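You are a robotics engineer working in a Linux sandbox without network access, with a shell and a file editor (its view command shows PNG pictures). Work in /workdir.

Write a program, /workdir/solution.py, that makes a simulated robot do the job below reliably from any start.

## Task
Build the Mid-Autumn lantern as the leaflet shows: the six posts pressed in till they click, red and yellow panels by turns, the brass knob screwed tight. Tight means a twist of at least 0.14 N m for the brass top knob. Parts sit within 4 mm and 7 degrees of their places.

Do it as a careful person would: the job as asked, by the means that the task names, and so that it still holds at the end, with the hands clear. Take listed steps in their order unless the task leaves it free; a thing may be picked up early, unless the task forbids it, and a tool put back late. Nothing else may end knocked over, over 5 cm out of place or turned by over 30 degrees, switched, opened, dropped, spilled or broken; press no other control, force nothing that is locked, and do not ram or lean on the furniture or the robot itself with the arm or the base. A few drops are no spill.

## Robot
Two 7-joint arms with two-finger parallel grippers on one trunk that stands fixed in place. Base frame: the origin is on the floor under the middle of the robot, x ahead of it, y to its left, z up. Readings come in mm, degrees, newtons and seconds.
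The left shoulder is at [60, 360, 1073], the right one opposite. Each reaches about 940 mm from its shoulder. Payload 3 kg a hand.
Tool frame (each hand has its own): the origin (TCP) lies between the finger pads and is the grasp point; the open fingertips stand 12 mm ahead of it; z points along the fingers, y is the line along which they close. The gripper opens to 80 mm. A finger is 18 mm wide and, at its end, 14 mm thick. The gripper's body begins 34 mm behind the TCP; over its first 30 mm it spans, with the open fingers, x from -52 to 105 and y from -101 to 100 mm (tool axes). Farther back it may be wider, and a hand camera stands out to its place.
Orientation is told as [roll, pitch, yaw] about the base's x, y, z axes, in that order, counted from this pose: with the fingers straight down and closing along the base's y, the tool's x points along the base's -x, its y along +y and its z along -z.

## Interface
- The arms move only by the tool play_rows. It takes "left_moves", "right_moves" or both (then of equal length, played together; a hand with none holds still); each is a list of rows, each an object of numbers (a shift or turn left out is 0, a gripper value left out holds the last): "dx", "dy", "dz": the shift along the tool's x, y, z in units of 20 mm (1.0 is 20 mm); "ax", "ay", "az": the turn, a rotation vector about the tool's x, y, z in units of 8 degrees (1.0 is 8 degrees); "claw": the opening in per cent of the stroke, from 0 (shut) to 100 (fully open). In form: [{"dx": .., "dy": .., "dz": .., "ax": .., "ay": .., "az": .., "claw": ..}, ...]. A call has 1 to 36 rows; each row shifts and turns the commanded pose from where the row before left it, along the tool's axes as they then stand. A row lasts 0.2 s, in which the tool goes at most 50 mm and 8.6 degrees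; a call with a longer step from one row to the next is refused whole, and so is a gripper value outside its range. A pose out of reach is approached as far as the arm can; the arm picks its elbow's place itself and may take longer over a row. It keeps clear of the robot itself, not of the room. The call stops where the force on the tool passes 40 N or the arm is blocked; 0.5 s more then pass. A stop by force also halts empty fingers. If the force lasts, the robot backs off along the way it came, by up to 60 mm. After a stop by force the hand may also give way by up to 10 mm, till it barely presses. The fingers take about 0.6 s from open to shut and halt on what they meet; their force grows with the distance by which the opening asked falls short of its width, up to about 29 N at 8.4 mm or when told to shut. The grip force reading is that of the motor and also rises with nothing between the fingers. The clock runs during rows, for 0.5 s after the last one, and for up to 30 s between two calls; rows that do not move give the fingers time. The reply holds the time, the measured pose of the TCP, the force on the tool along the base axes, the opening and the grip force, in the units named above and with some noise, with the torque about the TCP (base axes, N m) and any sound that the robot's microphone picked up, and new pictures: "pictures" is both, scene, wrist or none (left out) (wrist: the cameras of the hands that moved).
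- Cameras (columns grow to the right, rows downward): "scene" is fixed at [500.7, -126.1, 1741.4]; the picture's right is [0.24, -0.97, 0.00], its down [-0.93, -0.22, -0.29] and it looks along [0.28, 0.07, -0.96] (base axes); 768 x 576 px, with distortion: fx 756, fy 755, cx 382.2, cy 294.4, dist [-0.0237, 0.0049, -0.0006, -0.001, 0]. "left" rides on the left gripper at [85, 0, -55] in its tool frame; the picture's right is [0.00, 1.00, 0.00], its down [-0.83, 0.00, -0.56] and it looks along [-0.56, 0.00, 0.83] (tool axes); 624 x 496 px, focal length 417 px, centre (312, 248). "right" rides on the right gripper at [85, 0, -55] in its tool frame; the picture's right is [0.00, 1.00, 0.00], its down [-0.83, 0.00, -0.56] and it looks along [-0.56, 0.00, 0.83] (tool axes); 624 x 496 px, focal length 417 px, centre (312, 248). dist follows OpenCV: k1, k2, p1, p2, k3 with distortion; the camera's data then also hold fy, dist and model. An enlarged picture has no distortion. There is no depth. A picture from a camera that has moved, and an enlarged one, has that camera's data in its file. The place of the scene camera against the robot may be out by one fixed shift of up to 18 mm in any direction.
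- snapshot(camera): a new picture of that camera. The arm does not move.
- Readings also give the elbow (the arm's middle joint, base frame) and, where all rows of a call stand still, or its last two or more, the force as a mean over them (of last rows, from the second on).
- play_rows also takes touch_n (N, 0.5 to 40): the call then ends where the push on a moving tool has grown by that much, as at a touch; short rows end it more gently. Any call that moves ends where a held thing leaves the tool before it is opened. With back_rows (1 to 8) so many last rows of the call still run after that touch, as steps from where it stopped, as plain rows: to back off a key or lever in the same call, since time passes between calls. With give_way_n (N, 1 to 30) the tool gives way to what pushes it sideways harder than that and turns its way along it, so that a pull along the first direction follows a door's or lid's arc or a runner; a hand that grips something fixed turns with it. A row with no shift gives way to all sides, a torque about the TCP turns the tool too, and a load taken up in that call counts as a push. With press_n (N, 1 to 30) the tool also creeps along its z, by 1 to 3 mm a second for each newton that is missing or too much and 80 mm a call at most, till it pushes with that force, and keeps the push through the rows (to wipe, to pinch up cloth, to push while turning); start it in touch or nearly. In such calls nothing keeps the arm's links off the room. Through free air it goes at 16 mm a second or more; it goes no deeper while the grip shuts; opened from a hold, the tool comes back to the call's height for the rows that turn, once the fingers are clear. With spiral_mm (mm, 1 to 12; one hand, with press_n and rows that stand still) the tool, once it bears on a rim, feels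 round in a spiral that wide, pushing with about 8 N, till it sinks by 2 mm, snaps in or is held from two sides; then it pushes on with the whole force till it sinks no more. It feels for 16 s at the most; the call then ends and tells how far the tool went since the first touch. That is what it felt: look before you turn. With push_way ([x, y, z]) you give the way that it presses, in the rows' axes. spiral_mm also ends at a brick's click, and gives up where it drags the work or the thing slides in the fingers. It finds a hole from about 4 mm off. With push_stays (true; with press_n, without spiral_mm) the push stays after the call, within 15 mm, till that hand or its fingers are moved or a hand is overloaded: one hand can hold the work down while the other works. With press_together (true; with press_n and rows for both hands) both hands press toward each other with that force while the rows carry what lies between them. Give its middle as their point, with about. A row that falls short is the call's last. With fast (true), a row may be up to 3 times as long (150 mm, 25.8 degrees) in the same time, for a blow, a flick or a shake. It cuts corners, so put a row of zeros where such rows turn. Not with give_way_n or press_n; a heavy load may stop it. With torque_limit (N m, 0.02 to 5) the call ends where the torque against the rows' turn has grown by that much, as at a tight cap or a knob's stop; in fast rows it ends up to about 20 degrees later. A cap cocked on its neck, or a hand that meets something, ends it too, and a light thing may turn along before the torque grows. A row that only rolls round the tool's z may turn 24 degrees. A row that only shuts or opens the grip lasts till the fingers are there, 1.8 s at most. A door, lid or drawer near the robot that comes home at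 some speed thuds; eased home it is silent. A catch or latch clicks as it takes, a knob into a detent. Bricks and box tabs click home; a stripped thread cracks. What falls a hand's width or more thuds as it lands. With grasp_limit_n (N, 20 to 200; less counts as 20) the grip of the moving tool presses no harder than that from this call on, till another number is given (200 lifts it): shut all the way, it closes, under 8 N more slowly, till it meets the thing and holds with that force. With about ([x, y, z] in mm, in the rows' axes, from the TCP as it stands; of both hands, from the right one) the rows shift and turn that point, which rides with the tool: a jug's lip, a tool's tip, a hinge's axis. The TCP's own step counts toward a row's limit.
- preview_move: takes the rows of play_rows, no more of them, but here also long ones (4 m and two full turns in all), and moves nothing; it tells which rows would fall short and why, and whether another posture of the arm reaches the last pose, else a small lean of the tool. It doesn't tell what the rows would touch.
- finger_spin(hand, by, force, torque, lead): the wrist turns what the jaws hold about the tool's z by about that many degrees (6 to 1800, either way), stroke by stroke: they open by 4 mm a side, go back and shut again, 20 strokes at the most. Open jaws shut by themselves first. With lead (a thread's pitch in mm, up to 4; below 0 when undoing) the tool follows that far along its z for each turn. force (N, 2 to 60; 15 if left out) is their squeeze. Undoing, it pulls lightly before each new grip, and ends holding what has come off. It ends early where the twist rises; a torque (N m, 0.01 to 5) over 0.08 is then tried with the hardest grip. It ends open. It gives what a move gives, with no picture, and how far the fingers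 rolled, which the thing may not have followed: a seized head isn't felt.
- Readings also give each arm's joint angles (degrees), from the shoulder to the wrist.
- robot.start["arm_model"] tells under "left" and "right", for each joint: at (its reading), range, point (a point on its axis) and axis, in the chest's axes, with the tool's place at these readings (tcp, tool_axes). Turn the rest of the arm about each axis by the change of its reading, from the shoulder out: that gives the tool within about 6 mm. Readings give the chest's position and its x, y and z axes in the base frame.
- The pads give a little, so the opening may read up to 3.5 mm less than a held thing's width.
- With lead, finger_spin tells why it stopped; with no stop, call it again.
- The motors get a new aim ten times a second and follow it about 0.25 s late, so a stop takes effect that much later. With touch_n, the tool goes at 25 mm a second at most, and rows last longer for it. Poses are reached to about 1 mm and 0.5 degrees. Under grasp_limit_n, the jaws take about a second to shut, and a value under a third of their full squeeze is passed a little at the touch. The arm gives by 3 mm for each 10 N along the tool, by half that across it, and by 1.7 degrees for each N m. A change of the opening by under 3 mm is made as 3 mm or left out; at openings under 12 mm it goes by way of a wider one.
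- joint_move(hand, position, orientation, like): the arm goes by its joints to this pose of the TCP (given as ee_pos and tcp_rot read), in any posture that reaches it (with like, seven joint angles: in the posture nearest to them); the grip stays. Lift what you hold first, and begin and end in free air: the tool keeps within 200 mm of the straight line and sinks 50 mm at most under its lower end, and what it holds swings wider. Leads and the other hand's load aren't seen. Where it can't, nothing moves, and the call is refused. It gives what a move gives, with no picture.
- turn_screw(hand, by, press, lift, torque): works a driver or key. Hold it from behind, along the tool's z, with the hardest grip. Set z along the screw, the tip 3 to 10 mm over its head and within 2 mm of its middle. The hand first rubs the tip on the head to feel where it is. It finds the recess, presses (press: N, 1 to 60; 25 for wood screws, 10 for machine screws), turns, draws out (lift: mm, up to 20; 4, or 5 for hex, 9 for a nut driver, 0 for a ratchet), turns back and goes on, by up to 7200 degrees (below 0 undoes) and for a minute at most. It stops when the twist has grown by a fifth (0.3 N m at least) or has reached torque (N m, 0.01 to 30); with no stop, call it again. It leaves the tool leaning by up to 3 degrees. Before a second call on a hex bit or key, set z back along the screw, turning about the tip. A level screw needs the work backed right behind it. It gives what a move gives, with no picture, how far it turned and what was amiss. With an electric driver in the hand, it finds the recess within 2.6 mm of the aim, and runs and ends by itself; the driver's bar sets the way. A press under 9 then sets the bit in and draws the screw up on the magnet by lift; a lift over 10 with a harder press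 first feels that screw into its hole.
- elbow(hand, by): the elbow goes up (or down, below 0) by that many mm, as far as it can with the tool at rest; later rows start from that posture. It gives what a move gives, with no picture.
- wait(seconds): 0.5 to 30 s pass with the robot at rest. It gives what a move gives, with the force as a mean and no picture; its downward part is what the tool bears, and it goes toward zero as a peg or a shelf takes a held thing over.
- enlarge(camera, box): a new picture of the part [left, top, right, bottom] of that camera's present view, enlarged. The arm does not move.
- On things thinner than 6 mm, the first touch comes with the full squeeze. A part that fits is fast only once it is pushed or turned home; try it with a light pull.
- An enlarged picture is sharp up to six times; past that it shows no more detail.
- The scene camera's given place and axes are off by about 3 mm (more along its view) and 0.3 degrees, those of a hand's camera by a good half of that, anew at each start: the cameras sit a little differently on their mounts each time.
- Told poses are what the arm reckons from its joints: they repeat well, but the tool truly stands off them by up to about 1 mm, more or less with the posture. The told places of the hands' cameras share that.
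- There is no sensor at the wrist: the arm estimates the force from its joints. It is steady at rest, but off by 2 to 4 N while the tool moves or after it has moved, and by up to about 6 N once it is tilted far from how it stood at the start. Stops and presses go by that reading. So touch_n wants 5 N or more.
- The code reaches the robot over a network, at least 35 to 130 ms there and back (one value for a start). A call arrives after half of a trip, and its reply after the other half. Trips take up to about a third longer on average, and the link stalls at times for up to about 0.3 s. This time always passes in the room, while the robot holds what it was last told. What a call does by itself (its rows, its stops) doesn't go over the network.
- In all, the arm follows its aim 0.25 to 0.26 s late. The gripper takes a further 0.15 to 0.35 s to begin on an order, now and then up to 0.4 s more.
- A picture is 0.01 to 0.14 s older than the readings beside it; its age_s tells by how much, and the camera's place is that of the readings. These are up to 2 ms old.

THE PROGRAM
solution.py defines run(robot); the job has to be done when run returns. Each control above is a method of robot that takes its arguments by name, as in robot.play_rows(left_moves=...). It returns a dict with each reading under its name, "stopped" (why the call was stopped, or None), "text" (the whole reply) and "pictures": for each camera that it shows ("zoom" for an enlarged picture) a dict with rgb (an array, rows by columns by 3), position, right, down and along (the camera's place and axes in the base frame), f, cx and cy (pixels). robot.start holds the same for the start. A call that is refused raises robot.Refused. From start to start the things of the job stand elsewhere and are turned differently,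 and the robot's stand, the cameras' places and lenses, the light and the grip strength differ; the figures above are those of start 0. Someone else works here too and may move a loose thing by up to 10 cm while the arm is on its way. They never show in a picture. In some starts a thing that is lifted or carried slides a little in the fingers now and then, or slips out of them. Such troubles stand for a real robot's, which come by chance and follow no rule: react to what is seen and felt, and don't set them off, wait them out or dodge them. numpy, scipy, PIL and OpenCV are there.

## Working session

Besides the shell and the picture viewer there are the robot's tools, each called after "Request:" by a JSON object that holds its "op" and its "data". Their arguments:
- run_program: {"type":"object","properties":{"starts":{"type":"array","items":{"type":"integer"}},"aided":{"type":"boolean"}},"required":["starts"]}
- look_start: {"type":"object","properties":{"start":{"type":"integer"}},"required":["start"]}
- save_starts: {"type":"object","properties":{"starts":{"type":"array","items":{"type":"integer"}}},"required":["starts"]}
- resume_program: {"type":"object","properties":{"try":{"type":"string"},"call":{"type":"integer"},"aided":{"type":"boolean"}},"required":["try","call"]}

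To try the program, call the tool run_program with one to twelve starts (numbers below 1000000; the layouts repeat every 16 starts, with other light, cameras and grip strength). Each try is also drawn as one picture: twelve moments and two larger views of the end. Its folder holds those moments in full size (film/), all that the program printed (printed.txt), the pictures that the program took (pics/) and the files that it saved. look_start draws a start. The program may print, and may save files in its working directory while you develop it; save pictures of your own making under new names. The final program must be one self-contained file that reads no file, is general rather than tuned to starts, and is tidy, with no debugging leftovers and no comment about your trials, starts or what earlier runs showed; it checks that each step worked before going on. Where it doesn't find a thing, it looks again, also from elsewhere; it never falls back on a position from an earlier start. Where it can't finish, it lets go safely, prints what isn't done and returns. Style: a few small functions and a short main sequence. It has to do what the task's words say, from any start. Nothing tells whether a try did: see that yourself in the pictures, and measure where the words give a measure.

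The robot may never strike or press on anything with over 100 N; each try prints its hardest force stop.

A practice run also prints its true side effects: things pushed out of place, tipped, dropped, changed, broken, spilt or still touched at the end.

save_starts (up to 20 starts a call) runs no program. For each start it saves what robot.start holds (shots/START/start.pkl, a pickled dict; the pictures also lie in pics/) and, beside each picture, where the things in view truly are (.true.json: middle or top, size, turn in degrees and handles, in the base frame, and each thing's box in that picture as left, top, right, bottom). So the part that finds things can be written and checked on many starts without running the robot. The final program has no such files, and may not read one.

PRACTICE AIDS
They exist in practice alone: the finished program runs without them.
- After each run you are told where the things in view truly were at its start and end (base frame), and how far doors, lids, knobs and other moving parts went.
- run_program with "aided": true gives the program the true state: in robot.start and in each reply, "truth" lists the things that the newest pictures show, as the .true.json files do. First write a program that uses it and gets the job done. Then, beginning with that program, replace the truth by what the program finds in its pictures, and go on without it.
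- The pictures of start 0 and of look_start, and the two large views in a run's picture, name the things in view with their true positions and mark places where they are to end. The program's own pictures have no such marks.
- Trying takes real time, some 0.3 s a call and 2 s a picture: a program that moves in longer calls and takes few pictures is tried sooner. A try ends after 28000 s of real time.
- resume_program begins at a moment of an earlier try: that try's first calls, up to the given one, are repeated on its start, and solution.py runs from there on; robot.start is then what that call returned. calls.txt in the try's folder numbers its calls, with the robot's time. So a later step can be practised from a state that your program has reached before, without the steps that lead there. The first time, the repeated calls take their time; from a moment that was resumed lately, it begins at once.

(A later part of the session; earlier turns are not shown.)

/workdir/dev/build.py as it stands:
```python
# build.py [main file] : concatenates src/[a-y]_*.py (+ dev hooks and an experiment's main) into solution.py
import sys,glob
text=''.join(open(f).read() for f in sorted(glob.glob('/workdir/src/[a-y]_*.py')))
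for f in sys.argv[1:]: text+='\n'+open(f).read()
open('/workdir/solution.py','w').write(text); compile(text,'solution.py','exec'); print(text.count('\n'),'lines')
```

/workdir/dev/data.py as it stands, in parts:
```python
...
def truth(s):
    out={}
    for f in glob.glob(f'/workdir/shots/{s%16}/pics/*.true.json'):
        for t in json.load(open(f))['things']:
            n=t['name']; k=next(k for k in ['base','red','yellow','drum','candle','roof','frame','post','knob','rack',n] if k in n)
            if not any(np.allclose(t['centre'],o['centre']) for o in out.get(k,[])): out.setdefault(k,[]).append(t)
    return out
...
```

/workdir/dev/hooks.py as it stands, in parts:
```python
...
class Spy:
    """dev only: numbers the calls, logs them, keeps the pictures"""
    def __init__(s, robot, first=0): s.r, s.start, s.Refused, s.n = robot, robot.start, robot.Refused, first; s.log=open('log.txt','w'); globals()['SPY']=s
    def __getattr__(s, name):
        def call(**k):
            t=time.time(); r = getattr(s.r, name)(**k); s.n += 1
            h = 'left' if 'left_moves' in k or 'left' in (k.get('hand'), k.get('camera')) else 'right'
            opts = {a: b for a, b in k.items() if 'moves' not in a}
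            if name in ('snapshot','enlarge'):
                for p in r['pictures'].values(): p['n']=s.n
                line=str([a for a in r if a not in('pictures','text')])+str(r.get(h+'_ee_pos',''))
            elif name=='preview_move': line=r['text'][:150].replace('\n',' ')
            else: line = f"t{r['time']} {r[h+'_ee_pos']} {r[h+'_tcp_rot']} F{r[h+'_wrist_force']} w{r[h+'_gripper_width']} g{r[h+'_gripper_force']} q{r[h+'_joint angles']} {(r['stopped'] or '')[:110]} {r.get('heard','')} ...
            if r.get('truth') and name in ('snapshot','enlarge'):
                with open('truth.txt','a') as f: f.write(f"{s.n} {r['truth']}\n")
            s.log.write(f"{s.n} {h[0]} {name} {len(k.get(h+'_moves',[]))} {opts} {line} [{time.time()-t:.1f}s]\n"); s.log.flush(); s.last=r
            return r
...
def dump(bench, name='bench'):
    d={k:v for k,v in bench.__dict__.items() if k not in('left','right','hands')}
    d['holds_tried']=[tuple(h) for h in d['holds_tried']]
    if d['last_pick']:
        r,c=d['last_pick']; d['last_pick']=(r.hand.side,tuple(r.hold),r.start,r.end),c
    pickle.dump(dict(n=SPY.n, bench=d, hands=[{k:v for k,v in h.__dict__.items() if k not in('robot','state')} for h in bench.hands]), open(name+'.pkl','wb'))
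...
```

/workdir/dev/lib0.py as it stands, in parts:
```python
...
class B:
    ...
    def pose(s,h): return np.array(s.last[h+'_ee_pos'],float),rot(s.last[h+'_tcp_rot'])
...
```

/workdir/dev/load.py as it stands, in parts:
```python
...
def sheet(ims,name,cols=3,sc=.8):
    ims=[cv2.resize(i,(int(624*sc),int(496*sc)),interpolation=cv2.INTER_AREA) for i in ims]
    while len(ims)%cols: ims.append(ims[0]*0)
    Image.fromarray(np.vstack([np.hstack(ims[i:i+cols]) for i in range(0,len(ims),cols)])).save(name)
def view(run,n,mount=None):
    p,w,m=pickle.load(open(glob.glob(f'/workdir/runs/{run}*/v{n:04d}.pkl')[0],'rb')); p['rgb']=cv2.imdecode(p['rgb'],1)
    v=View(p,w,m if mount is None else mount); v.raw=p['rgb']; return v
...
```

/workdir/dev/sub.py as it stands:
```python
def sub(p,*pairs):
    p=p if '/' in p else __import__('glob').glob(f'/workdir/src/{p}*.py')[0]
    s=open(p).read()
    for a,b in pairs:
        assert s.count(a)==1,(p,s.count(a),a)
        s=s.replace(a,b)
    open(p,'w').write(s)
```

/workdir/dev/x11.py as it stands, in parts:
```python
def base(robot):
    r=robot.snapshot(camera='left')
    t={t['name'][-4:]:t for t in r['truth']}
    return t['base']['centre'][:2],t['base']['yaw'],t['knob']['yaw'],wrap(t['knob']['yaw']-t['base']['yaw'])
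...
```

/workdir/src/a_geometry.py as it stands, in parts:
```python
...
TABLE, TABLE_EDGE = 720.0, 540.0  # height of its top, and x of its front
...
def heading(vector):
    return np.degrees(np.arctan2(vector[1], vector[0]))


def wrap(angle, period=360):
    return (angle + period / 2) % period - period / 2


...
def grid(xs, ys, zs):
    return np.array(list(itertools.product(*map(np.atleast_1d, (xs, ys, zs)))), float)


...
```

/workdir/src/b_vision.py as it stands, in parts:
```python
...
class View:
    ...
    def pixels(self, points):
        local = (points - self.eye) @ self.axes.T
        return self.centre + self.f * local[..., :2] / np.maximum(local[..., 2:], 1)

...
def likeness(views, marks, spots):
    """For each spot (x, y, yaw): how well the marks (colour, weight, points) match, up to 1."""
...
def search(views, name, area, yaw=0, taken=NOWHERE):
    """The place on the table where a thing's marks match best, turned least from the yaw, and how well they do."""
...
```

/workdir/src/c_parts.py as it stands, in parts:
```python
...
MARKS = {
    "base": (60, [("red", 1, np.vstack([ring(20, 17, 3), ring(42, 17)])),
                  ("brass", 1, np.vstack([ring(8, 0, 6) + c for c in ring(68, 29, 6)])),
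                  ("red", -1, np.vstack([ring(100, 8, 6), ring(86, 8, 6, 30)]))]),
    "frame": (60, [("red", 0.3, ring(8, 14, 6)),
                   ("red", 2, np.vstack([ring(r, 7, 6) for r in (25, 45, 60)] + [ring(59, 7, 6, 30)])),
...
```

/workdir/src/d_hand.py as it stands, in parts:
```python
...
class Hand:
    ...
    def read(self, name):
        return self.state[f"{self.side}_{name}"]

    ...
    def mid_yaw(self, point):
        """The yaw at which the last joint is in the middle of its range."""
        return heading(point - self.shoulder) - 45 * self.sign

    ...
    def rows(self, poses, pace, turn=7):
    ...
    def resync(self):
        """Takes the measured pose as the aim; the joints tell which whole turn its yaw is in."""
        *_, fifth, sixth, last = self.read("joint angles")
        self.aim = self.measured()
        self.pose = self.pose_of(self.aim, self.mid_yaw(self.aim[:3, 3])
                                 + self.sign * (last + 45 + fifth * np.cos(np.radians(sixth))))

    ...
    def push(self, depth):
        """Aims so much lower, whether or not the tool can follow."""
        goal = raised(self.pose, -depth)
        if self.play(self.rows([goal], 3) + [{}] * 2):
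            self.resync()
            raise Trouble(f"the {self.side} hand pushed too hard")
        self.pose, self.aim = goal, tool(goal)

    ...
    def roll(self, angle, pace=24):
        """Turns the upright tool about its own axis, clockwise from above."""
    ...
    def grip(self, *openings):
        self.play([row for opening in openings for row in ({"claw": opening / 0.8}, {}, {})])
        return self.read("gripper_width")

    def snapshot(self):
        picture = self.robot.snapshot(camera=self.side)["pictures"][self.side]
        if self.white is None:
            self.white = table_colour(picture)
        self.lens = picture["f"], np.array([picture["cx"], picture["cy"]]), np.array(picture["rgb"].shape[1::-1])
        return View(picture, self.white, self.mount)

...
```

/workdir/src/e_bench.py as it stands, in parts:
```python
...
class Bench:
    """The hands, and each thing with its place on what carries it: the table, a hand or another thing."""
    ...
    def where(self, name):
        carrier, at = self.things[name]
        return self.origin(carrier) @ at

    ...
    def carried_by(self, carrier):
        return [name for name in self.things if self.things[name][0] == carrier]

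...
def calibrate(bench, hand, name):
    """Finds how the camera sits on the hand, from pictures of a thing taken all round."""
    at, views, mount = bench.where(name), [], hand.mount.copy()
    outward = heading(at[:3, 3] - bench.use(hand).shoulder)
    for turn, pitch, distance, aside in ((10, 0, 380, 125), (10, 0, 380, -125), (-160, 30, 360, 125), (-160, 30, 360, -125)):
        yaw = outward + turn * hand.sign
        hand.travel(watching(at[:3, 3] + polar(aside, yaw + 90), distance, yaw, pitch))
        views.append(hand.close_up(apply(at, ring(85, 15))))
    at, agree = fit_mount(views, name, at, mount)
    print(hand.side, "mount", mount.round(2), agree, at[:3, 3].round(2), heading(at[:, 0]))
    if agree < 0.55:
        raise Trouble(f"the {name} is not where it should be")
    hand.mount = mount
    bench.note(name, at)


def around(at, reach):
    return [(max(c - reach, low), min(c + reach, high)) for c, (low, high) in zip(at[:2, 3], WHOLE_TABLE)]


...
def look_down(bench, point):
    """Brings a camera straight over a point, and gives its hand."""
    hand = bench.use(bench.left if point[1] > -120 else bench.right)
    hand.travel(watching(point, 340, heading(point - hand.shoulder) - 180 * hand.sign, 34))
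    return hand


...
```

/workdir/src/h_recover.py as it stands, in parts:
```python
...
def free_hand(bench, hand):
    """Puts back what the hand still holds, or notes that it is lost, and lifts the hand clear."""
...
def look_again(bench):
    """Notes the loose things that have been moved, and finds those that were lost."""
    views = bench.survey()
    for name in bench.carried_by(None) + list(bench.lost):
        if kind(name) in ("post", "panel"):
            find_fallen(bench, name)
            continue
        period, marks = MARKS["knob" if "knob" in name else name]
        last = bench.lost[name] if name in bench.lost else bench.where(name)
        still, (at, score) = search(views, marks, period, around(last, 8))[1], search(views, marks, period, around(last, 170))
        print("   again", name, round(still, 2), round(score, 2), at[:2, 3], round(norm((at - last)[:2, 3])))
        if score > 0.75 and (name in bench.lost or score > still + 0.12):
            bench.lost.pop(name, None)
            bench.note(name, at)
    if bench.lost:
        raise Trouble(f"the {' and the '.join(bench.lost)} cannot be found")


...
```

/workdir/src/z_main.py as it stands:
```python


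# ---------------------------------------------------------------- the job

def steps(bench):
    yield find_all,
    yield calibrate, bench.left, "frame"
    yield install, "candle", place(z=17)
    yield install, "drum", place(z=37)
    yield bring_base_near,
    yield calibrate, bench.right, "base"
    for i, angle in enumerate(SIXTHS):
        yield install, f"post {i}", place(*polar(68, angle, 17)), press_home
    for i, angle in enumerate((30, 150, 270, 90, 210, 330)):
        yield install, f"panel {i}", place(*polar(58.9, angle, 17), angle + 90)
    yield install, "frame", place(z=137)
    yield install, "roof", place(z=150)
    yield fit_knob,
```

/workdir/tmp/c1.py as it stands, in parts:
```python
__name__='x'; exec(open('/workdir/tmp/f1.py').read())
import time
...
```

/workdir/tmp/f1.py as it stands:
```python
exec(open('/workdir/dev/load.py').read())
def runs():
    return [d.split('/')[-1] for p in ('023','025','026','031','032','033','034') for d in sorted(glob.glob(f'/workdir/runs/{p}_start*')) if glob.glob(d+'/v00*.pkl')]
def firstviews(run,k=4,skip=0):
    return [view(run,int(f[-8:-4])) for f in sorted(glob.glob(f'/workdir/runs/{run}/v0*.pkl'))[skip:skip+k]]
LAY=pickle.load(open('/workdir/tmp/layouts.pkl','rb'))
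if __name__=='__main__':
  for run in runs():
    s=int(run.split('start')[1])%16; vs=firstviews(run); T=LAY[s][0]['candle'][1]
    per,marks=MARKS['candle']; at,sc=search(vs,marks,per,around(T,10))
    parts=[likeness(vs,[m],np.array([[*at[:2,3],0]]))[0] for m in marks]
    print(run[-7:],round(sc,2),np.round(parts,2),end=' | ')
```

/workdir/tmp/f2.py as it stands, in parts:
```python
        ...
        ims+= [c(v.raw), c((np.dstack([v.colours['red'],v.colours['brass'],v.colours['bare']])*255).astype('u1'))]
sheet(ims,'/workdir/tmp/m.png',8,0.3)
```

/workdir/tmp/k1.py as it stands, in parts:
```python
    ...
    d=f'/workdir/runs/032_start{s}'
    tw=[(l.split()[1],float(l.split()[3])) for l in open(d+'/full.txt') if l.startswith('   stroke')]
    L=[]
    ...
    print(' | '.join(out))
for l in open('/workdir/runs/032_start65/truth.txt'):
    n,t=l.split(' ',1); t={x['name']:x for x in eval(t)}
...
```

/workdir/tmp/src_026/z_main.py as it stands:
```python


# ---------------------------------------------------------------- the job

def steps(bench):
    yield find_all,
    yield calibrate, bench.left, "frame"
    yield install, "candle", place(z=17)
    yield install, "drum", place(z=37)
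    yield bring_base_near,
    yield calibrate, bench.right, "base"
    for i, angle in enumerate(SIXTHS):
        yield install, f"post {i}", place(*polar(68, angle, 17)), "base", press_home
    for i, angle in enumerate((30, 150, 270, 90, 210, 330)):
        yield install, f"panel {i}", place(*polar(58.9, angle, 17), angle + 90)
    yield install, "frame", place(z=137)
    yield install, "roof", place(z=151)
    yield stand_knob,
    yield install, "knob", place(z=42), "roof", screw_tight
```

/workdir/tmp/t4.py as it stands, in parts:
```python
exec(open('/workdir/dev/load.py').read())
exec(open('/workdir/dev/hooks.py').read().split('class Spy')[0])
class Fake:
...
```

```bash
cd /workdir && python - <<'E'
exec(open('dev/sub.py').read())
sub('e_',("if agree < 0.55:","if agree < 0.62:"))
s=open('src/h_recover.py').read()
a=s.index('        period, marks ='); b=s.index('        print("   again"')
s=s[:a]+'''        form, last = "knob" if "knob" in name else name, bench.lost[name] if name in bench.lost else bench.where(name)
        at, score = search(views, form, around(last, 170), heading(last[:, 0]))
        still = likeness(views, MARKS[form][1], grid(*[range(-6, 7, 2)] * 3) + (*last[:2, 3], heading(last[:, 0]))).max()
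'''+s[b:]
open('src/h_recover.py','w').write(s)
sub('dev/hooks.py',("            t=time.time(); r = getattr(s.r, name)(**k); s.n += 1\n",
'''            t=time.time(); cut=False
            if s.drop is not None and name=='play_rows':   # practice only: let the part fall at a chosen row
                key=next(a for a in k if 'moves' in a); rows=k[key]
                if len(rows)>8 and s.armed():
                    w=s.last[key[:-6]+'_gripper_width']; i=min(s.drop,len(rows)-1)
                    k[key]=[dict(x) for x in rows[:i+3]]+[{'claw':0},{},{}]; k[key][i]['claw']=(w+4)/.8; cut=True; s.drop=None
            r = getattr(s.r, name)(**k); s.n += 1
            if cut: r['stopped']='the held thing left the tool (practice drop)'
'''),
("s.log=open('log.txt','w');","s.drop=None; s.log=open('log.txt','w');"),
("s.log.flush(); s.last=r","s.log.flush(); s.last=r if 'time' in r else s.__dict__.get('last')"))
E
cat > dev/x12.py <<'E'
def run(robot):
    import contextlib,sys,traceback,random
    bench=Bench(Spy(robot)); out=sys.stdout; random.seed(int(robot.start['left_ee_pos'][0]*10))
    SPY.armed=lambda: bench.carried_by('left') or bench.carried_by('right')
    S=list(steps(bench))
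    with open('full.txt','w',buffering=1) as f, contextlib.redirect_stdout(f):
      for i in (0,1,2,3,4,5,6,12,7,13,8,14,9,15):
        step,*args=S[i]; bench.holds_tried=[]
        k=SPY.drop=random.choice((1,1,2,2,3,5,7,9)) if step is install else None
        try: step(bench,*args)
        except Trouble as e:
            if 'practice' not in str(e): print('TROUBLE',i,str(e)[:70],file=out); SPY.drop=None
            for h in bench.hands: free_hand(bench,h)
            for name in list(bench.lost):
                p=np.r_[bench.lost[name][:2,3],TABLE]; n0=SPY.n; dump(bench,f'slost{n0}'); T=[]
                for d in ((-70,-110,0),(50,-110,0),(50,110,0),(-70,110,0)):
                    try: h=look_down(bench,np.minimum(p+d,(830,999,999))); h.grip(80); h.snapshot()
                    except Trouble: h.resync()
                print('LOST',name,k,p,n0,SPY.n); del bench.lost[name]
        except Exception: print(traceback.format_exc()[-500:],file=out); break
E
python dev/build.py dev/hooks.py src/z_main.py dev/x12.py
```

```text
1250 lines
```

Request:
{"op": "run_program", "data": {"starts": [0,3,6,9,12,13], "aided": true}}

```text
start 0: the program ran to its end; ended at 486 s after 252 calls; force stops 0; side effects: lan panel5 on the floor; picture: runs/033_start0/film.png
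truly, at the start (base frame, mm): lantern base middle [824.0, -41.0, 822.0], turned -94.0 degrees; red silk panel middle [626.0, -97.0, 790.0], turned 9.0 degrees; yellow silk panel middle [644.0, -207.0, 790.0], turned 9.0 degrees; red silk panel middle [632.0, -132.0, 790.0], turned 9.0 degrees; shadow drum middle [664.0, 267.0, 759.0], turned 13.0 degrees; yellow silk panel middle [650.0, -244.0, 790.0], turned 9.0 degrees; red silk panel middle [638.0, -169.0, 790.0], turned 9.0 degrees; yellow silk panel middle [657.0, -284.0, 790.0], turned 9.0 degrees; green lantern roof middle [805.0, 195.0, 741.0], turned -90.0 degrees; electric candle middle [674.0, 192.0, 762.0], turned 8.0 degrees; six-sided top frame middle [655.0, 75.0, 727.0], turned -90.0 degrees; bamboo post middle [755.0, -202.0, 797.0], turned 3.0 degrees; bamboo post middle [757.0, -244.0, 797.0], turned 3.0 degrees; bamboo post middle [759.0, -286.0, 797.0], turned 3.0 degrees; bamboo post middle [761.0, -328.0, 797.0], turned 3.0 degrees; bamboo post middle [763.0, -370.0, 797.0], turned 3.0 degrees
truly, at the end (base frame, mm): lantern base middle [824.0, -41.0, 822.0], turned -94.0 degrees; red silk panel middle [622.0, -92.0, 790.0], turned 10.0 degrees; yellow silk panel middle [644.0, -204.0, 790.0], turned 10.0 degrees; red silk panel middle [715.0, -119.0, 750.0], turned -170.0 degrees; shadow drum middle [652.0, 362.0, 746.0], turned -14.0 degrees; yellow silk panel middle [650.0, -241.0, 790.0], turned 10.0 degrees; red silk panel middle [297.0, -258.0, 2.0], turned -10.0 degrees; yellow silk panel middle [678.0, -239.0, 810.0], turned 35.0 degrees; green lantern roof middle [805.0, 195.0, 741.0], turned -90.0 degrees; electric candle middle [631.0, 254.0, 734.0], turned 49.0 degrees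; six-sided top frame middle [655.0, 76.0, 727.0], turned -90.0 degrees; bamboo post middle [755.0, -202.0, 797.0], turned 3.0 degrees; bamboo post middle [757.0, -244.0, 797.0], turned 3.0 degrees; bamboo post middle [758.0, -286.0, 798.0], turned -67.0 degrees; bamboo post middle [762.0, -327.0, 797.0], turned 8.0 degrees; bamboo post middle [763.0, -370.0, 797.0], turned 3.0 degrees
TROUBLE 4 it met something on the way down
TROUBLE 6 there is no way to carry it
TROUBLE 7 there is no way to carry it

start 3: the program ran to its end; ended at 623 s after 322 calls; force stops 0; side effects: lan drum on the floor; lan panel5 on the floor; picture: runs/033_start3/film.png
truly, at the start (base frame, mm): lantern base middle [817.0, -45.0, 822.0], turned -87.0 degrees; red silk panel middle [727.0, -219.0, 790.0], turned -19.0 degrees; yellow silk panel middle [690.0, -325.0, 790.0], turned -19.0 degrees; red silk panel middle [715.0, -253.0, 790.0], turned -19.0 degrees; shadow drum middle [672.0, 384.0, 759.0], turned 96.0 degrees; yellow silk panel middle [678.0, -361.0, 790.0], turned -19.0 degrees; red silk panel middle [703.0, -289.0, 790.0], turned -19.0 degrees; yellow silk panel middle [665.0, -399.0, 790.0], turned -19.0 degrees; green lantern roof middle [805.0, 195.0, 741.0], turned -90.0 degrees; electric candle middle [596.0, 238.0, 762.0], turned -6.0 degrees; six-sided top frame middle [640.0, 90.0, 727.0], turned -80.0 degrees; bamboo post middle [863.0, -194.0, 797.0], turned -14.0 degrees; bamboo post middle [853.0, -235.0, 797.0], turned -14.0 degrees; bamboo post middle [842.0, -275.0, 797.0], turned -14.0 degrees; bamboo post middle [832.0, -316.0, 797.0], turned -14.0 degrees; bamboo post middle [822.0, -357.0, 797.0], turned -14.0 degrees
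truly, at the end (base frame, mm): lantern base middle [638.0, -100.0, 822.0], turned -81.0 degrees; red silk panel middle [729.0, -215.0, 790.0], turned -19.0 degrees; yellow silk panel middle [691.0, -323.0, 790.0], turned -19.0 degrees; red silk panel middle [672.0, -148.0, 750.0], turned 4.0 degrees; shadow drum middle [189.0, 419.0, 26.0], turned 113.0 degrees; yellow silk panel middle [719.0, -84.0, 743.0], turned -25.0 degrees; red silk panel middle [133.0, -297.0, 2.0], turned 75.0 degrees; yellow silk panel middle [666.0, -397.0, 790.0], turned -19.0 degrees; green lantern roof middle [805.0, 195.0, 741.0], turned -90.0 degrees; electric candle middle [689.0, 232.0, 734.0], turned 126.0 degrees; six-sided top frame middle [633.0, 90.0, 727.0], turned 90.0 degrees; bamboo post middle [863.0, -194.0, 797.0], turned -14.0 degrees; bamboo post middle [853.0, -235.0, 797.0], turned -14.0 degrees; bamboo post middle [902.0, -86.0, 726.0], turned 8.0 degrees; bamboo post middle [702.0, -231.0, 738.0], turned 74.0 degrees; bamboo post middle [822.0, -357.0, 797.0], turned -20.0 degrees

start 6: the program ran to its end; ended at 541 s after 282 calls; force stops 1, the hardest at 50 N; side effects: lan panel6 on the floor; picture: runs/033_start6/film.png
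truly, at the start (base frame, mm): lantern base middle [818.0, -138.0, 822.0], turned -92.0 degrees; red silk panel middle [687.0, -274.0, 790.0], turned -18.0 degrees; yellow silk panel middle [653.0, -380.0, 790.0], turned -18.0 degrees; red silk panel middle [676.0, -308.0, 790.0], turned -18.0 degrees; shadow drum middle [612.0, 216.0, 759.0], turned 99.0 degrees; yellow silk panel middle [641.0, -416.0, 790.0], turned -18.0 degrees; red silk panel middle [664.0, -344.0, 790.0], turned -18.0 degrees; yellow silk panel middle [628.0, -454.0, 790.0], turned -18.0 degrees; green lantern roof middle [805.0, 95.0, 741.0], turned -90.0 degrees; electric candle middle [618.0, 82.0, 762.0], turned 127.0 degrees; six-sided top frame middle [652.0, -44.0, 727.0], turned -90.0 degrees; bamboo post middle [792.0, -267.0, 797.0], turned 0.0 degrees; bamboo post middle [792.0, -309.0, 797.0], turned 0.0 degrees; bamboo post middle [792.0, -351.0, 797.0], turned 0.0 degrees; bamboo post middle [792.0, -393.0, 797.0], turned 0.0 degrees; bamboo post middle [792.0, -435.0, 797.0], turned 0.0 degrees
truly, at the end (base frame, mm): lantern base middle [818.0, -138.0, 822.0], turned -92.0 degrees; red silk panel middle [610.0, -241.0, 750.0], turned -18.0 degrees; yellow silk panel middle [653.0, -379.0, 790.0], turned -18.0 degrees; red silk panel middle [719.0, -158.0, 722.0], turned -2.0 degrees; yellow silk panel middle [641.0, -415.0, 790.0], turned -18.0 degrees; red silk panel middle [737.0, -273.0, 738.0], turned 178.0 degrees; yellow silk panel middle [809.0, -437.0, 2.0], turned -67.0 degrees; green lantern roof middle [805.0, 95.0, 741.0], turned -90.0 degrees; electric candle middle [670.0, 186.0, 734.0], turned 179.0 degrees; six-sided top frame middle [630.0, 80.0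, 727.0], turned -90.0 degrees; bamboo post middle [793.0, -268.0, 797.0], turned 0.0 degrees; bamboo post middle [793.0, -310.0, 797.0], turned 0.0 degrees; bamboo post middle [762.0, -400.0, 740.0], turned -47.0 degrees; bamboo post middle [793.0, -394.0, 797.0], turned 0.0 degrees; bamboo post middle [793.0, -436.0, 797.0], turned 0.0 degrees; bamboo post middle [793.0, -478.0, 797.0], turned 0.0 degrees
TROUBLE 4 the left arm did not get there: stopped in row 25 (left hand): the for
TROUBLE 6 there is no way to carry it

start 9: the program ran to its end; ended at 531 s after 307 calls; force stops 0; side effects: none; picture: runs/033_start9/film.png
truly, at the start (base frame, mm): lantern base middle [820.0, -20.0, 822.0], turned -89.0 degrees; red silk panel middle [664.0, -170.0, 790.0], turned -7.0 degrees; yellow silk panel middle [649.0, -281.0, 790.0], turned -7.0 degrees; red silk panel middle [659.0, -205.0, 790.0], turned -7.0 degrees; shadow drum middle [639.0, 410.0, 759.0], turned 101.0 degrees; yellow silk panel middle [644.0, -318.0, 790.0], turned -7.0 degrees; red silk panel middle [654.0, -243.0, 790.0], turned -7.0 degrees; yellow silk panel middle [639.0, -358.0, 790.0], turned -7.0 degrees; green lantern roof middle [805.0, 195.0, 741.0], turned -90.0 degrees; electric candle middle [693.0, 316.0, 762.0], turned 148.0 degrees; six-sided top frame middle [655.0, 75.0, 727.0], turned -90.0 degrees; bamboo post middle [762.0, -216.0, 797.0], turned 22.0 degrees; bamboo post middle [778.0, -255.0, 797.0], turned 22.0 degrees; bamboo post middle [793.0, -294.0, 797.0], turned 22.0 degrees; bamboo post middle [809.0, -333.0, 797.0], turned 22.0 degrees; bamboo post middle [825.0, -372.0, 797.0], turned 22.0 degrees
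truly, at the end (base frame, mm): lantern base middle [634.0, -41.0, 822.0], turned -75.0 degrees; red silk panel middle [711.0, 68.0, 730.0], turned -24.0 degrees; yellow silk panel middle [649.0, -282.0, 790.0], turned -7.0 degrees; red silk panel middle [762.0, -117.0, 722.0], turned 148.0 degrees; yellow silk panel middle [644.0, -320.0, 790.0], turned -7.0 degrees; yellow silk panel middle [644.0, -360.0, 790.0], turned -7.0 degrees; green lantern roof middle [805.0, 195.0, 741.0], turned -90.0 degrees; electric candle middle [804.0, 336.0, 734.0], turned 83.0 degrees; six-sided top frame middle [629.0, 149.0, 727.0], turned -90.0 degrees; bamboo post middle [762.0, -216.0, 797.0], turned 22.0 degrees; bamboo post middle [778.0, -255.0, 797.0], turned 22.0 degrees; bamboo post middle [793.0, -294.0, 798.0], turned 21.0 degrees; bamboo post middle [808.0, -333.0, 797.0], turned 36.0 degrees; bamboo post middle [824.0, -371.0, 797.0], turned 23.0 degrees; bamboo post middle [784.0, -433.0, 740.0], turned 157.0 degrees; brass top knob middle [606.0, 264.0, 731.0], turned 151.0 degrees

start 12: the program ran to its end; ended at 511 s after 245 calls; force stops 0; side effects: none; picture: runs/033_start12/film.png
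truly, at the start (base frame, mm): lantern base middle [797.0, 20.0, 822.0], turned -89.0 degrees; red silk panel middle [601.0, -121.0, 790.0], turned -2.0 degrees; yellow silk panel middle [597.0, -233.0, 790.0], turned -2.0 degrees; red silk panel middle [600.0, -157.0, 790.0], turned -2.0 degrees; shadow drum middle [628.0, 359.0, 759.0], turned 5.0 degrees; yellow silk panel middle [595.0, -271.0, 790.0], turned -2.0 degrees; red silk panel middle [599.0, -195.0, 790.0], turned -2.0 degrees; yellow silk panel middle [594.0, -311.0, 790.0], turned -2.0 degrees; green lantern roof middle [805.0, 245.0, 741.0], turned -90.0 degrees; electric candle middle [784.0, 406.0, 762.0], turned 96.0 degrees; six-sided top frame middle [626.0, 141.0, 727.0], turned -97.0 degrees; bamboo post middle [747.0, -154.0, 797.0], turned 9.0 degrees; bamboo post middle [753.0, -195.0, 797.0], turned 9.0 degrees; bamboo post middle [759.0, -237.0, 797.0], turned 9.0 degrees; bamboo post middle [766.0, -278.0, 797.0], turned 9.0 degrees; bamboo post middle [772.0, -320.0, 797.0], turned 9.0 degrees
truly, at the end (base frame, mm): lantern base middle [797.0, 20.0, 822.0], turned -89.0 degrees; red silk panel middle [601.0, -119.0, 790.0], turned -2.0 degrees; yellow silk panel middle [675.0, -233.0, 763.0], turned 4.0 degrees; red silk panel middle [603.0, -157.0, 790.0], turned -2.0 degrees; shadow drum middle [692.0, 365.0, 746.0], turned 102.0 degrees; yellow silk panel middle [595.0, -268.0, 790.0], turned -2.0 degrees; red silk panel middle [718.0, -236.0, 740.0], turned 97.0 degrees; yellow silk panel middle [594.0, -307.0, 790.0], turned -2.0 degrees; green lantern roof middle [805.0, 245.0, 741.0], turned -90.0 degrees; electric candle middle [665.0, 306.0, 734.0], turned 53.0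 degrees; six-sided top frame middle [632.0, 178.0, 727.0], turned 90.0 degrees; bamboo post middle [747.0, -154.0, 797.0], turned 9.0 degrees; bamboo post middle [753.0, -195.0, 797.0], turned 9.0 degrees; bamboo post middle [671.0, -250.0, 745.0], turned 99.0 degrees; bamboo post middle [766.0, -278.0, 797.0], turned 9.0 degrees; bamboo post middle [772.0, -320.0, 797.0], turned 9.0 degrees
TROUBLE 4 the left arm did not get there: stopped in row 5 (left hand): the held
TROUBLE 6 there is no way to carry it
TROUBLE 12 there is no way to carry it
TROUBLE 7 there is no way to carry it
TROUBLE 8 there is no way to carry it

start 13: the program ran to its end; ended at 393 s after 194 calls; force stops 0; side effects: none; picture: runs/033_start13/film.png
truly, at the start (base frame, mm): lantern base middle [819.0, -35.0, 822.0], turned -88.0 degrees; red silk panel middle [658.0, -117.0, 790.0], turned 3.0 degrees; yellow silk panel middle [664.0, -229.0, 790.0], turned 3.0 degrees; red silk panel middle [660.0, -153.0, 790.0], turned 3.0 degrees; shadow drum middle [723.0, 336.0, 759.0], turned 1.0 degrees; yellow silk panel middle [665.0, -267.0, 790.0], turned 3.0 degrees; red silk panel middle [662.0, -191.0, 790.0], turned 3.0 degrees; yellow silk panel middle [667.0, -307.0, 790.0], turned 3.0 degrees; green lantern roof middle [805.0, 195.0, 741.0], turned -90.0 degrees; electric candle middle [668.0, 238.0, 762.0], turned -3.0 degrees; six-sided top frame middle [637.0, 107.0, 727.0], turned -98.0 degrees; bamboo post middle [768.0, -162.0, 797.0], turned 1.0 degrees; bamboo post middle [769.0, -204.0, 797.0], turned 1.0 degrees; bamboo post middle [769.0, -246.0, 797.0], turned 1.0 degrees; bamboo post middle [770.0, -288.0, 797.0], turned 1.0 degrees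; bamboo post middle [771.0, -330.0, 797.0], turned 1.0 degrees
truly, at the end (base frame, mm): lantern base middle [819.0, -35.0, 822.0], turned -88.0 degrees; red silk panel middle [641.0, -43.0, 734.0], turned 59.0 degrees; yellow silk panel middle [664.0, -228.0, 790.0], turned 3.0 degrees; red silk panel middle [660.0, -153.0, 790.0], turned 3.0 degrees; shadow drum middle [669.0, 294.0, 757.0], turned -120.0 degrees; yellow silk panel middle [665.0, -266.0, 790.0], turned 3.0 degrees; red silk panel middle [664.0, -190.0, 790.0], turned 3.0 degrees; yellow silk panel middle [667.0, -305.0, 790.0], turned 3.0 degrees; green lantern roof middle [805.0, 195.0, 741.0], turned -90.0 degrees; electric candle middle [653.0, 476.0, 734.0], turned 17.0 degrees; six-sided top frame middle [631.0, 200.0, 727.0], turned 90.0 degrees; bamboo post middle [768.0, -162.0, 797.0], turned 1.0 degrees; bamboo post middle [769.0, -204.0, 797.0], turned 1.0 degrees; bamboo post middle [907.0, -259.0, 726.0], turned -175.0 degrees; bamboo post middle [768.0, -295.0, 797.0], turned -1.0 degrees; bamboo post middle [771.0, -330.0, 797.0], turned 1.0 degrees
TROUBLE 4 it met something on the way down
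TROUBLE 6 there is no way to carry it
TROUBLE 12 there is no way to carry it
TROUBLE 7 there is no way to carry it
TROUBLE 8 there is no way to carry it
TROUBLE 15 there is no way to carry it
```

```bash
cd /workdir; cat > tmp/d1.py <<'E'
__name__='x'; exec(open('/workdir/tmp/f1.py').read())
def drops():
    for d in sorted(glob.glob('/workdir/runs/033_start*')):
        run=d.split('/')[-1]; T={int(l.split(' ',1)[0]):eval(l.split(' ',1)[1]) for l in open(d+'/truth.txt')}; old=[]
        for l in open(d+'/full.txt'):
            m=re.match(r'LOST (\D+?)( \d)? (\S+) \[(.*)\] (\d+) (\d+)',l)
            if not m: continue
            ns=[n for n in T if int(m[5])<n<=int(m[6])]; ts={}
            for n in ns:
                for t in T[n]:
                    if m[1] in t['name'] and 'rack' not in t['name'] and (t['tilt']>8 or m[1] not in('post','panel')) and not any(norm(np.subtract(t['centre'],o))<12 for o in old): ts[tuple(np.round(t['centre'],-1))]=t
            old+=[t['centre'] for t in ts.values()]
            yield run,m[1]+(m[2] or ''),m[3],np.array([float(x) for x in m[4].split()]),ns,list(ts.values()),int(m[5])
if 'd1' in sys.argv[0]:
  for run,name,k,p,ns,ts,n0 in sorted(drops(),key=lambda r:r[1][:4]):
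    print(run[9:],name,'row',k,p[:2].round(),ns[0],[(t['centre'],t['tilt'],t['yaw'],t['foot_top_z']) for t in ts][:2])
E
python tmp/d1.py | sed 's/\.0//g'; grep -B8 "row 25" runs/033_start6/log.txt | sed -E 's/ q\[[^]]*\]//' | cut -c1-170 | tail -5
```

```text
0 candle row 2 [674. 192.] 35 [([628, 254, 734], 97, 42, [704, 764])]
12 candle row 7 [788. 212.] 35 [([665, 306, 734], 98, 53, [704, 764])]
13 candle row 5 [674. 264.] 37 [([653, 476, 734], 97, 17, [704, 764])]
3 candle row 3 [602. 245.] 37 [([684, 231, 734], 98, 123, [704, 764])]
6 candle row 5 [692.  -0.] 38 [([670, 186, 734], 98, 179, [704, 764])]
9 candle row 3 [693. 325.] 37 [([804, 336, 734], 98, 83, [704, 764])]
0 drum row 7 [676. 317.] 59 [([652, 362, 746], 90, -14, [709, 783])]
12 drum row 1 [626. 359.] 59 [([692, 365, 746], 90, 102, [712, 780])]
13 drum row 2 [723. 337.] 60 [([644, 252, 757], 146, -40, [704, 809])]
3 drum row 1 [674. 383.] 60 [([189, 419, 26], 90, 113, [-11, 63])]
6 drum row 3 [599. 204.] 69 [([612, 218, 759], 0, 102, [720, 799])]
9 drum row 1 [638. 410.] 59 [([638, 411, 759], 0, 101, [720, 799])]
12 lying knob row None [648. -38.] 119 []
0 panel 0 row 1 [626. -97.] 116 []
0 panel 1 row 3 [ 625. -170.] 142 [([297, -258, 2], 90, -10, [0, 4])]
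0 panel 2 row 1 [ 630. -129.] 191 [([715, -119, 750], 97, -170, [720, 781])]
0 panel 3 row 5 [ 704. -183.] 241 []
12 panel 1 row 2 [ 600. -194.] 156 [([717, -220, 752], 79, 73, [720, 784])]
12 panel 2 row 1 [ 601. -153.] 183 []
12 panel 3 row 2 [ 597. -229.] 234 [([675, -233, 763], 82, 4, [732, 795]), ([718, -236, 740], 72, 97, [719, 760])]
13 panel 1 row 1 [ 661. -191.] 130 []
13 panel 2 row 7 [790. -87.] 157 [([641, -43, 734], 90, 59, [720, 748])]
3 panel 0 row 2 [ 726. -221.] 152 []
3 panel 1 row 5 [ 670. -211.] 200 [([133, -297, 2], 90, 75, [0, 4])]
3 panel 2 row 5 [ 642. -180.] 254 [([673, -148, 750], 90, 4, [748, 752])]
3 panel 3 row 9 [662. -85.] 309 [([719, -84, 743], 103, -25, [720, 766])]
6 panel 0 row 5 [ 740. -225.] 132 [([719, -160, 730], 90, -5, [720, 740])]
6 panel 1 row 9 [ 637. -237.] 183 [([610, -242, 750], 83, -18, [720, 781])]
6 panel 2 row 7 [ 794. -233.] 227 [([737, -273, 738], 90, 178, [720, 756])]
6 panel 3 row 3 [ 644. -415.] 271 [([809, -437, 2], 90, -67, [0, 4])]
9 panel 0 row 7 [ 595. -235.] 153 [([-113, -188, 70], 90, 38, [46, 94])]
9 panel 1 row 7 [620. -64.] 199 [([711, 68, 730], 98, -24, [720, 741])]
9 panel 2 row 5 [619. -97.] 249 [([762, -117, 722], 90, 148, [720, 724])]
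9 panel 3 row 2 [ 640. -356.] 298 []
0 post 2 row 2 [ 762. -328.] 169 []
0 post 3 row 2 [ 759. -287.] 219 []
12 post 3 row 1 [ 759. -237.] 210 [([671, -248, 745], 97, 96, [728, 761])]
13 post 3 row 5 [ 765. -193.] 183 [([907, -259, 726], 90, -175, [718, 734])]
3 post 0 row 5 [ 770. -296.] 130 []
3 post 1 row 1 [ 821. -357.] 178 []
3 post 2 row 5 [ 763. -222.] 226 [([702, -228, 738], 90, 69, [730, 745])]
3 post 3 row 7 [ 694. -166.] 281 [([902, -86, 726], 90, 8, [718, 734])]
6 post 1 row 2 [ 793. -435.] 161 []
6 post 2 row 1 [ 792. -393.] 205 []
6 post 3 row 3 [ 786. -315.] 249 [([762, -400, 740], 106, -47, [714, 767])]
9 post 0 row 3 [ 826. -374.] 131 []
9 post 1 row 1 [ 824. -372.] 177 []
9 post 2 row 1 [ 809. -332.] 227 []
9 post 3 row 1 [ 793. -294.] 276 []
99 l play_rows 3 {} t210.5 [616.9, -195.0, 955.1] [-0.3, 20.2, 167.3] F[-1.5, 1.1, 0.3] w35.1 g0.1   [2.2s]
100 l play_rows 7 {} t212.5 [617.1, -195.1, 769.0] [-0.3, 20.3, 167.3] F[-0.8, -0.2, 1.0] w35.1 g0.0   [2.8s]
101 l play_rows 4 {'touch_n': 6} t214.8 [616.9, -194.8, 737.2] [-0.3, 20.2, 167.3] F[-1.0, 1.1, 1.3] w35.1 g0.0   [3.2s]
102 l play_rows 3 {} t216.4 [617.0, -195.0, 737.2] [0.0, 20.1, 167.4] F[-1.1, 0.7, 1.3] w21.5 g40.5   [3.9s]
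103 l play_rows 26 {} t221.8 [610.7, 200.4, 807.9] [0.2, 20.1, -120.0] F[-1.6, -0.3, 1.6] w20.7 g40.1 stopped in row 25 (left hand): the force on the tool passed its limi
```

```bash
cd /workdir && cat > tmp/d2.py <<'E'
__name__='x'; exec(open('/workdir/tmp/d1.py').read())
ims=[]
cases=[(r,ns,ts[0]['centre']) for r,name,k,p,ns,ts,n0 in sorted(drops(),key=lambda r:r[1][:4]) if ts and ts[0]['centre'][2]>700 and name[:4] in('post','pane')]
n=[int(f[-7:-4]) for f in glob.glob('runs/032_start61/sslost*.pkl')+glob.glob('runs/032_start61/slost*.pkl')][0]
cases+=[('032_start61',[int(f[-8:-4]) for f in sorted(glob.glob('runs/032_start61/v0*.pkl')) if n<int(f[-8:-4])<n+14],[713,-122,726])]
for r,ns,c in cases:
    v=min((view(r,n) for n in ns),key=lambda v:norm(v.pixels(np.array(c,float))-v.centre))
    u=np.clip(v.pixels(np.array(c,float)).astype(int),(190,150),v.size-(190,150)); im=cv2.resize(v.raw[u[1]-150:u[1]+150,u[0]-190:u[0]+190],(624,496))
    cv2.putText(im,f'{r[9:]} {np.array(c,int)}',(5,40),0,1.1,(255,255,255),2); ims.append(im)
sheet(ims,'/workdir/tmp/m.png',5,0.5); print(len(ims))
E
python tmp/d2.py
```

```text
17
```

View /workdir/tmp/m.png

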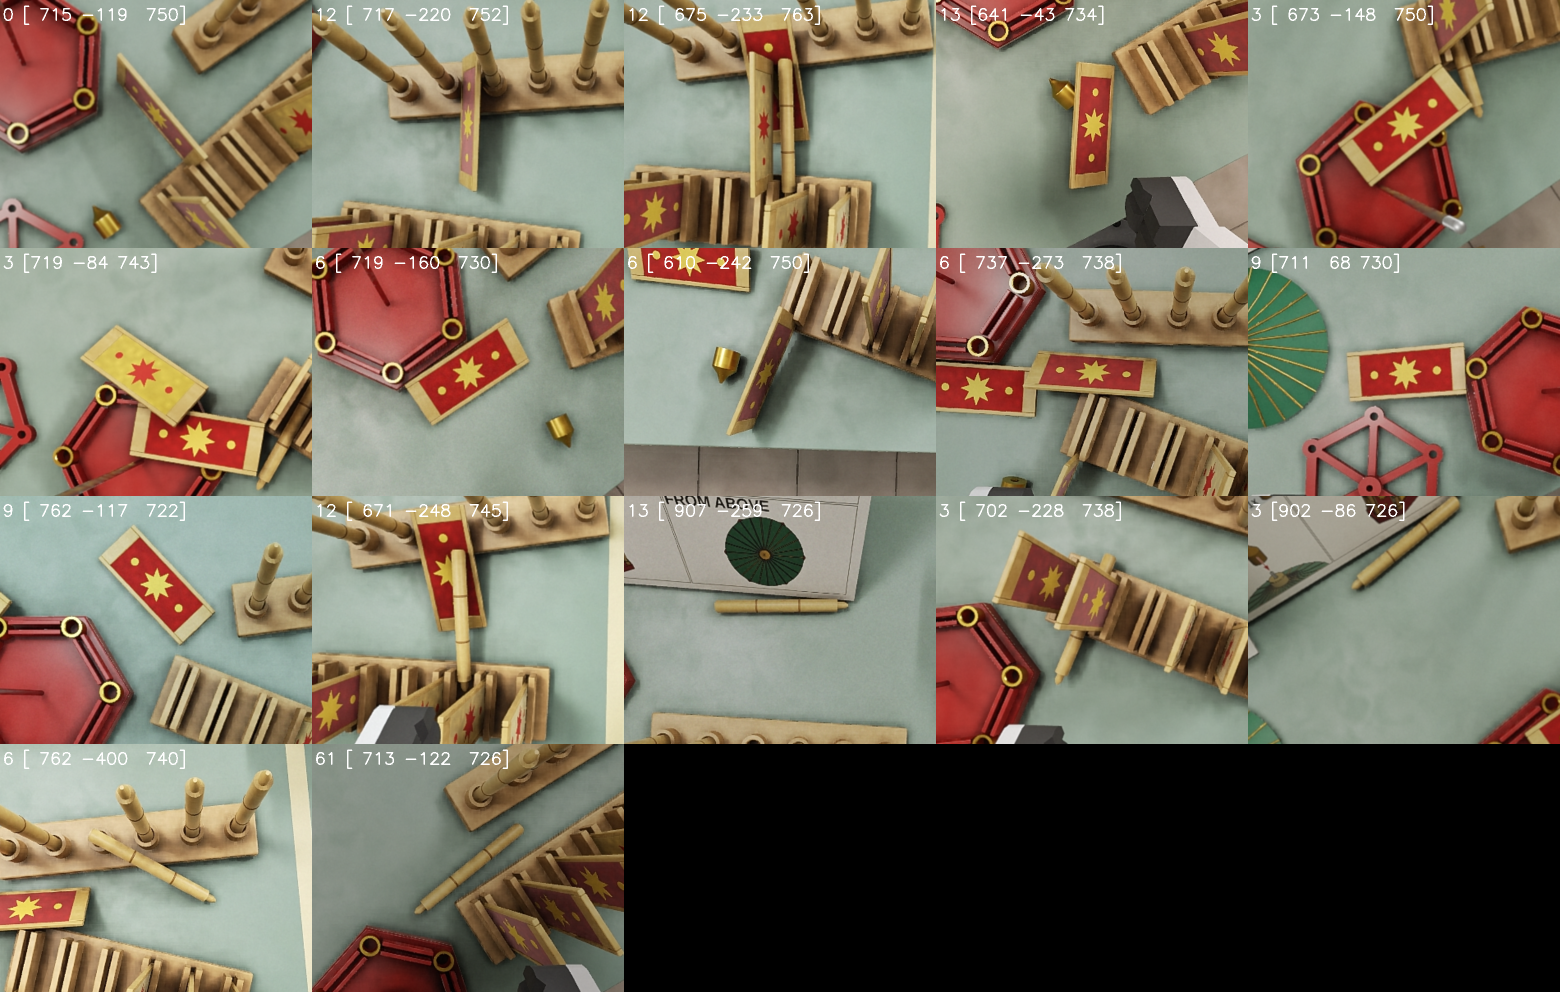

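```bash
cd /workdir
cat > dev/x13.py <<'E'
def rel(robot):
    t={t['name'][-4:]:t for t in robot.snapshot(camera='left')['truth']}
    return wrap(t['knob']['yaw']-t['base']['yaw']),t['base']['yaw']
def run(robot):
    robot=Spy(robot,826); h=Hand(robot,'left'); D=[]
    T=lambda: h.read('wrist_torque')[2]
    def to(start): h.roll(h.pose[3]-h.mid_yaw(h.pose[:3])-start)
    def turn(angle,press=4,pace=8,start=None):
        if start is not None: to(start)
        h.grip(0)
        if press: h.push(press)
        h.roll(angle,pace); a=T(); f=h.read('wrist_force')[2]; h.grip(36); b=T(); f-=h.read('wrist_force')[2]
        if press: h.push(-press)
        r=rel(robot); return f'{r[0]:.0f}/{r[1]:.0f}:{a-b:+.2f}F{f:.0f}'
    print('start',rel(robot))
    print('run down',*[turn(120,0,24,60) for _ in range(6)])
    for start in (0,70,-60,30):
        print('undo',turn(-24,4,8,start-40),turn(-12,0))
        to(start+10); to(start); h.push(4); base=[]
        for j in range(12): h.roll(4); base.append(T())
        h.push(-4); to(start+10); to(start); h.grip(0); h.push(4); row=[]
        for j in range(12):
            h.roll(4); r=rel(robot); row.append(f'{r[0]:.0f}/{r[1]:.0f}:{T()-base[j]:+.2f}')
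        a=T(); h.grip(36); print(*row,f'open {a-T():+.2f}'); h.push(-4)
        print('undo',turn(-24,4,8,start))
    for press,angle,pace in ((0,24,8),(2,24,8),(4,24,8),(4,24,24),(6,24,24),(6,24,8),(8,24,24),(4,48,24)):
        print('undo',turn(-24,4,8,0),turn(-24,3,8,0))
        print('  ',press,angle,pace,*[turn(angle,press,pace,90*(i%2)-45) for i in range(5)])
E
python dev/build.py dev/hooks.py dev/x13.py; sed -n 824,828p runs/032_start65/calls.txt | cut -c1-100
```

```text
1239 lines
824 1397.1 s play_rows
825 1398.5 s play_rows
826 1401.5 s play_rows
827 1403.1 s play_rows
828 1405.8 s play_rows
```

Request:
{"op": "resume_program", "data": {"try": "032_start65", "call": 826, "aided": true}}

```text
start 65: the program crashed; ended at 1402 s after 1 calls; force stops 1, the hardest at 40 N; side effects: none; picture: runs/034_start65/film.png
truly, at the start (base frame, mm): lantern base middle [814.0, -40.0, 822.0], turned -92.0 degrees; red silk panel middle [684.0, -170.0, 790.0], turned 6.0 degrees; yellow silk panel middle [696.0, -281.0, 790.0], turned 6.0 degrees; red silk panel middle [688.0, -205.0, 790.0], turned 6.0 degrees; shadow drum middle [609.0, 240.0, 759.0], turned 25.0 degrees; yellow silk panel middle [700.0, -319.0, 790.0], turned 6.0 degrees; red silk panel middle [692.0, -243.0, 790.0], turned 6.0 degrees; yellow silk panel middle [704.0, -359.0, 790.0], turned 6.0 degrees; green lantern roof middle [805.0, 195.0, 741.0], turned -90.0 degrees; electric candle middle [686.0, 281.0, 762.0], turned 160.0 degrees; six-sided top frame middle [632.0, 75.0, 727.0], turned -88.0 degrees; bamboo post middle [851.0, -194.0, 797.0], turned -4.0 degrees; bamboo post middle [848.0, -236.0, 797.0], turned -4.0 degrees; bamboo post middle [844.0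, -277.0, 797.0], turned -4.0 degrees; bamboo post middle [841.0, -319.0, 797.0], turned -4.0 degrees; bamboo post middle [838.0, -361.0, 797.0], turned -4.0 degrees
truly, at the end (base frame, mm): lantern base middle [644.0, -55.0, 822.0], turned -137.0 degrees; red silk panel middle [606.0, -15.0, 794.0], turned 43.0 degrees; yellow silk panel middle [590.0, -68.0, 794.0], turned -77.0 degrees; red silk panel middle [627.0, -108.0, 794.0], turned -17.0 degrees; green lantern roof middle [644.0, -55.0, 891.0], turned 171.0 degrees; six-sided top frame middle [644.0, -54.0, 863.0], turned 164.0 degrees; bamboo post middle [578.0, -35.0, 802.0], turned 44.0 degrees; bamboo post middle [594.0, -102.0, 802.0], turned 44.0 degrees; bamboo post middle [659.0, -121.0, 802.0], turned -46.0 degrees; brass top knob middle [644.0, -55.0, 928.0], turned 179.0 degrees; panel rack middle [694.0, -265.0, 736.0], turned -84.0 degrees; post rack middle [843.0, -298.0, 734.0], turned -94.0 degrees; toffee middle [612.0, -540.0, 728.0], turned -90.0 degrees; lantern leaflet middle [1014.0, -120.0, 853.0], turned -90.0 degrees; nougat middle [696.0, -540.0, 728.0], turned -90.0 degrees
Traceback (most recent call last):
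  File "solution.py", line 1226, in run
    print('start',rel(robot))
                  ~~~^^^^^^^
  File "solution.py", line 1214, in rel
    return wrap(t['knob']['yaw']-t['base']['yaw']),t['base']['yaw']
                ~^^^^^^^^
KeyError: 'knob'
```

```bash
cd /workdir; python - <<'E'
exec(open('dev/sub.py').read())
sub('dev/x13.py',("""    t={t['name'][-4:]:t for t in robot.snapshot(camera='left')['truth']}
""","""    t={}
    for look in (lambda:robot.enlarge(camera='left',box=[260,330,364,412]),lambda:robot.snapshot(camera='left'),lambda:robot.snapshot(camera='scene')):
        if 'knob' not in t or 'base' not in t: t.update({t['name'][-4:]:t for t in look()['truth']})
    if 'knob' not in t or 'base' not in t: return np.nan,np.nan
"""))
E
python dev/build.py dev/hooks.py dev/x13.py; cut -c1-60 runs/034_start65/truth.txt; python -c "
l=open('/workdir/runs/034_start65/truth.txt').read().split(' ',1)[1]; print([t['name'] for t in eval(l)])"; ls runs/034_start65/pics | tail -3
```

```text
1242 lines
827 [{'name': 'lantern base', 'centre': [644.0, -55.0, 822.0
['lantern base', 'red silk panel', 'yellow silk panel', 'red silk panel', 'shadow drum', 'yellow silk panel', 'red silk panel', 'yellow silk panel', 'green lantern roof', 'electric candle', 'six-sided top frame', 'bamboo post', 'bamboo post', 'bamboo post', 'bamboo post', 'bamboo post']
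886_left.json
886_left.png
```

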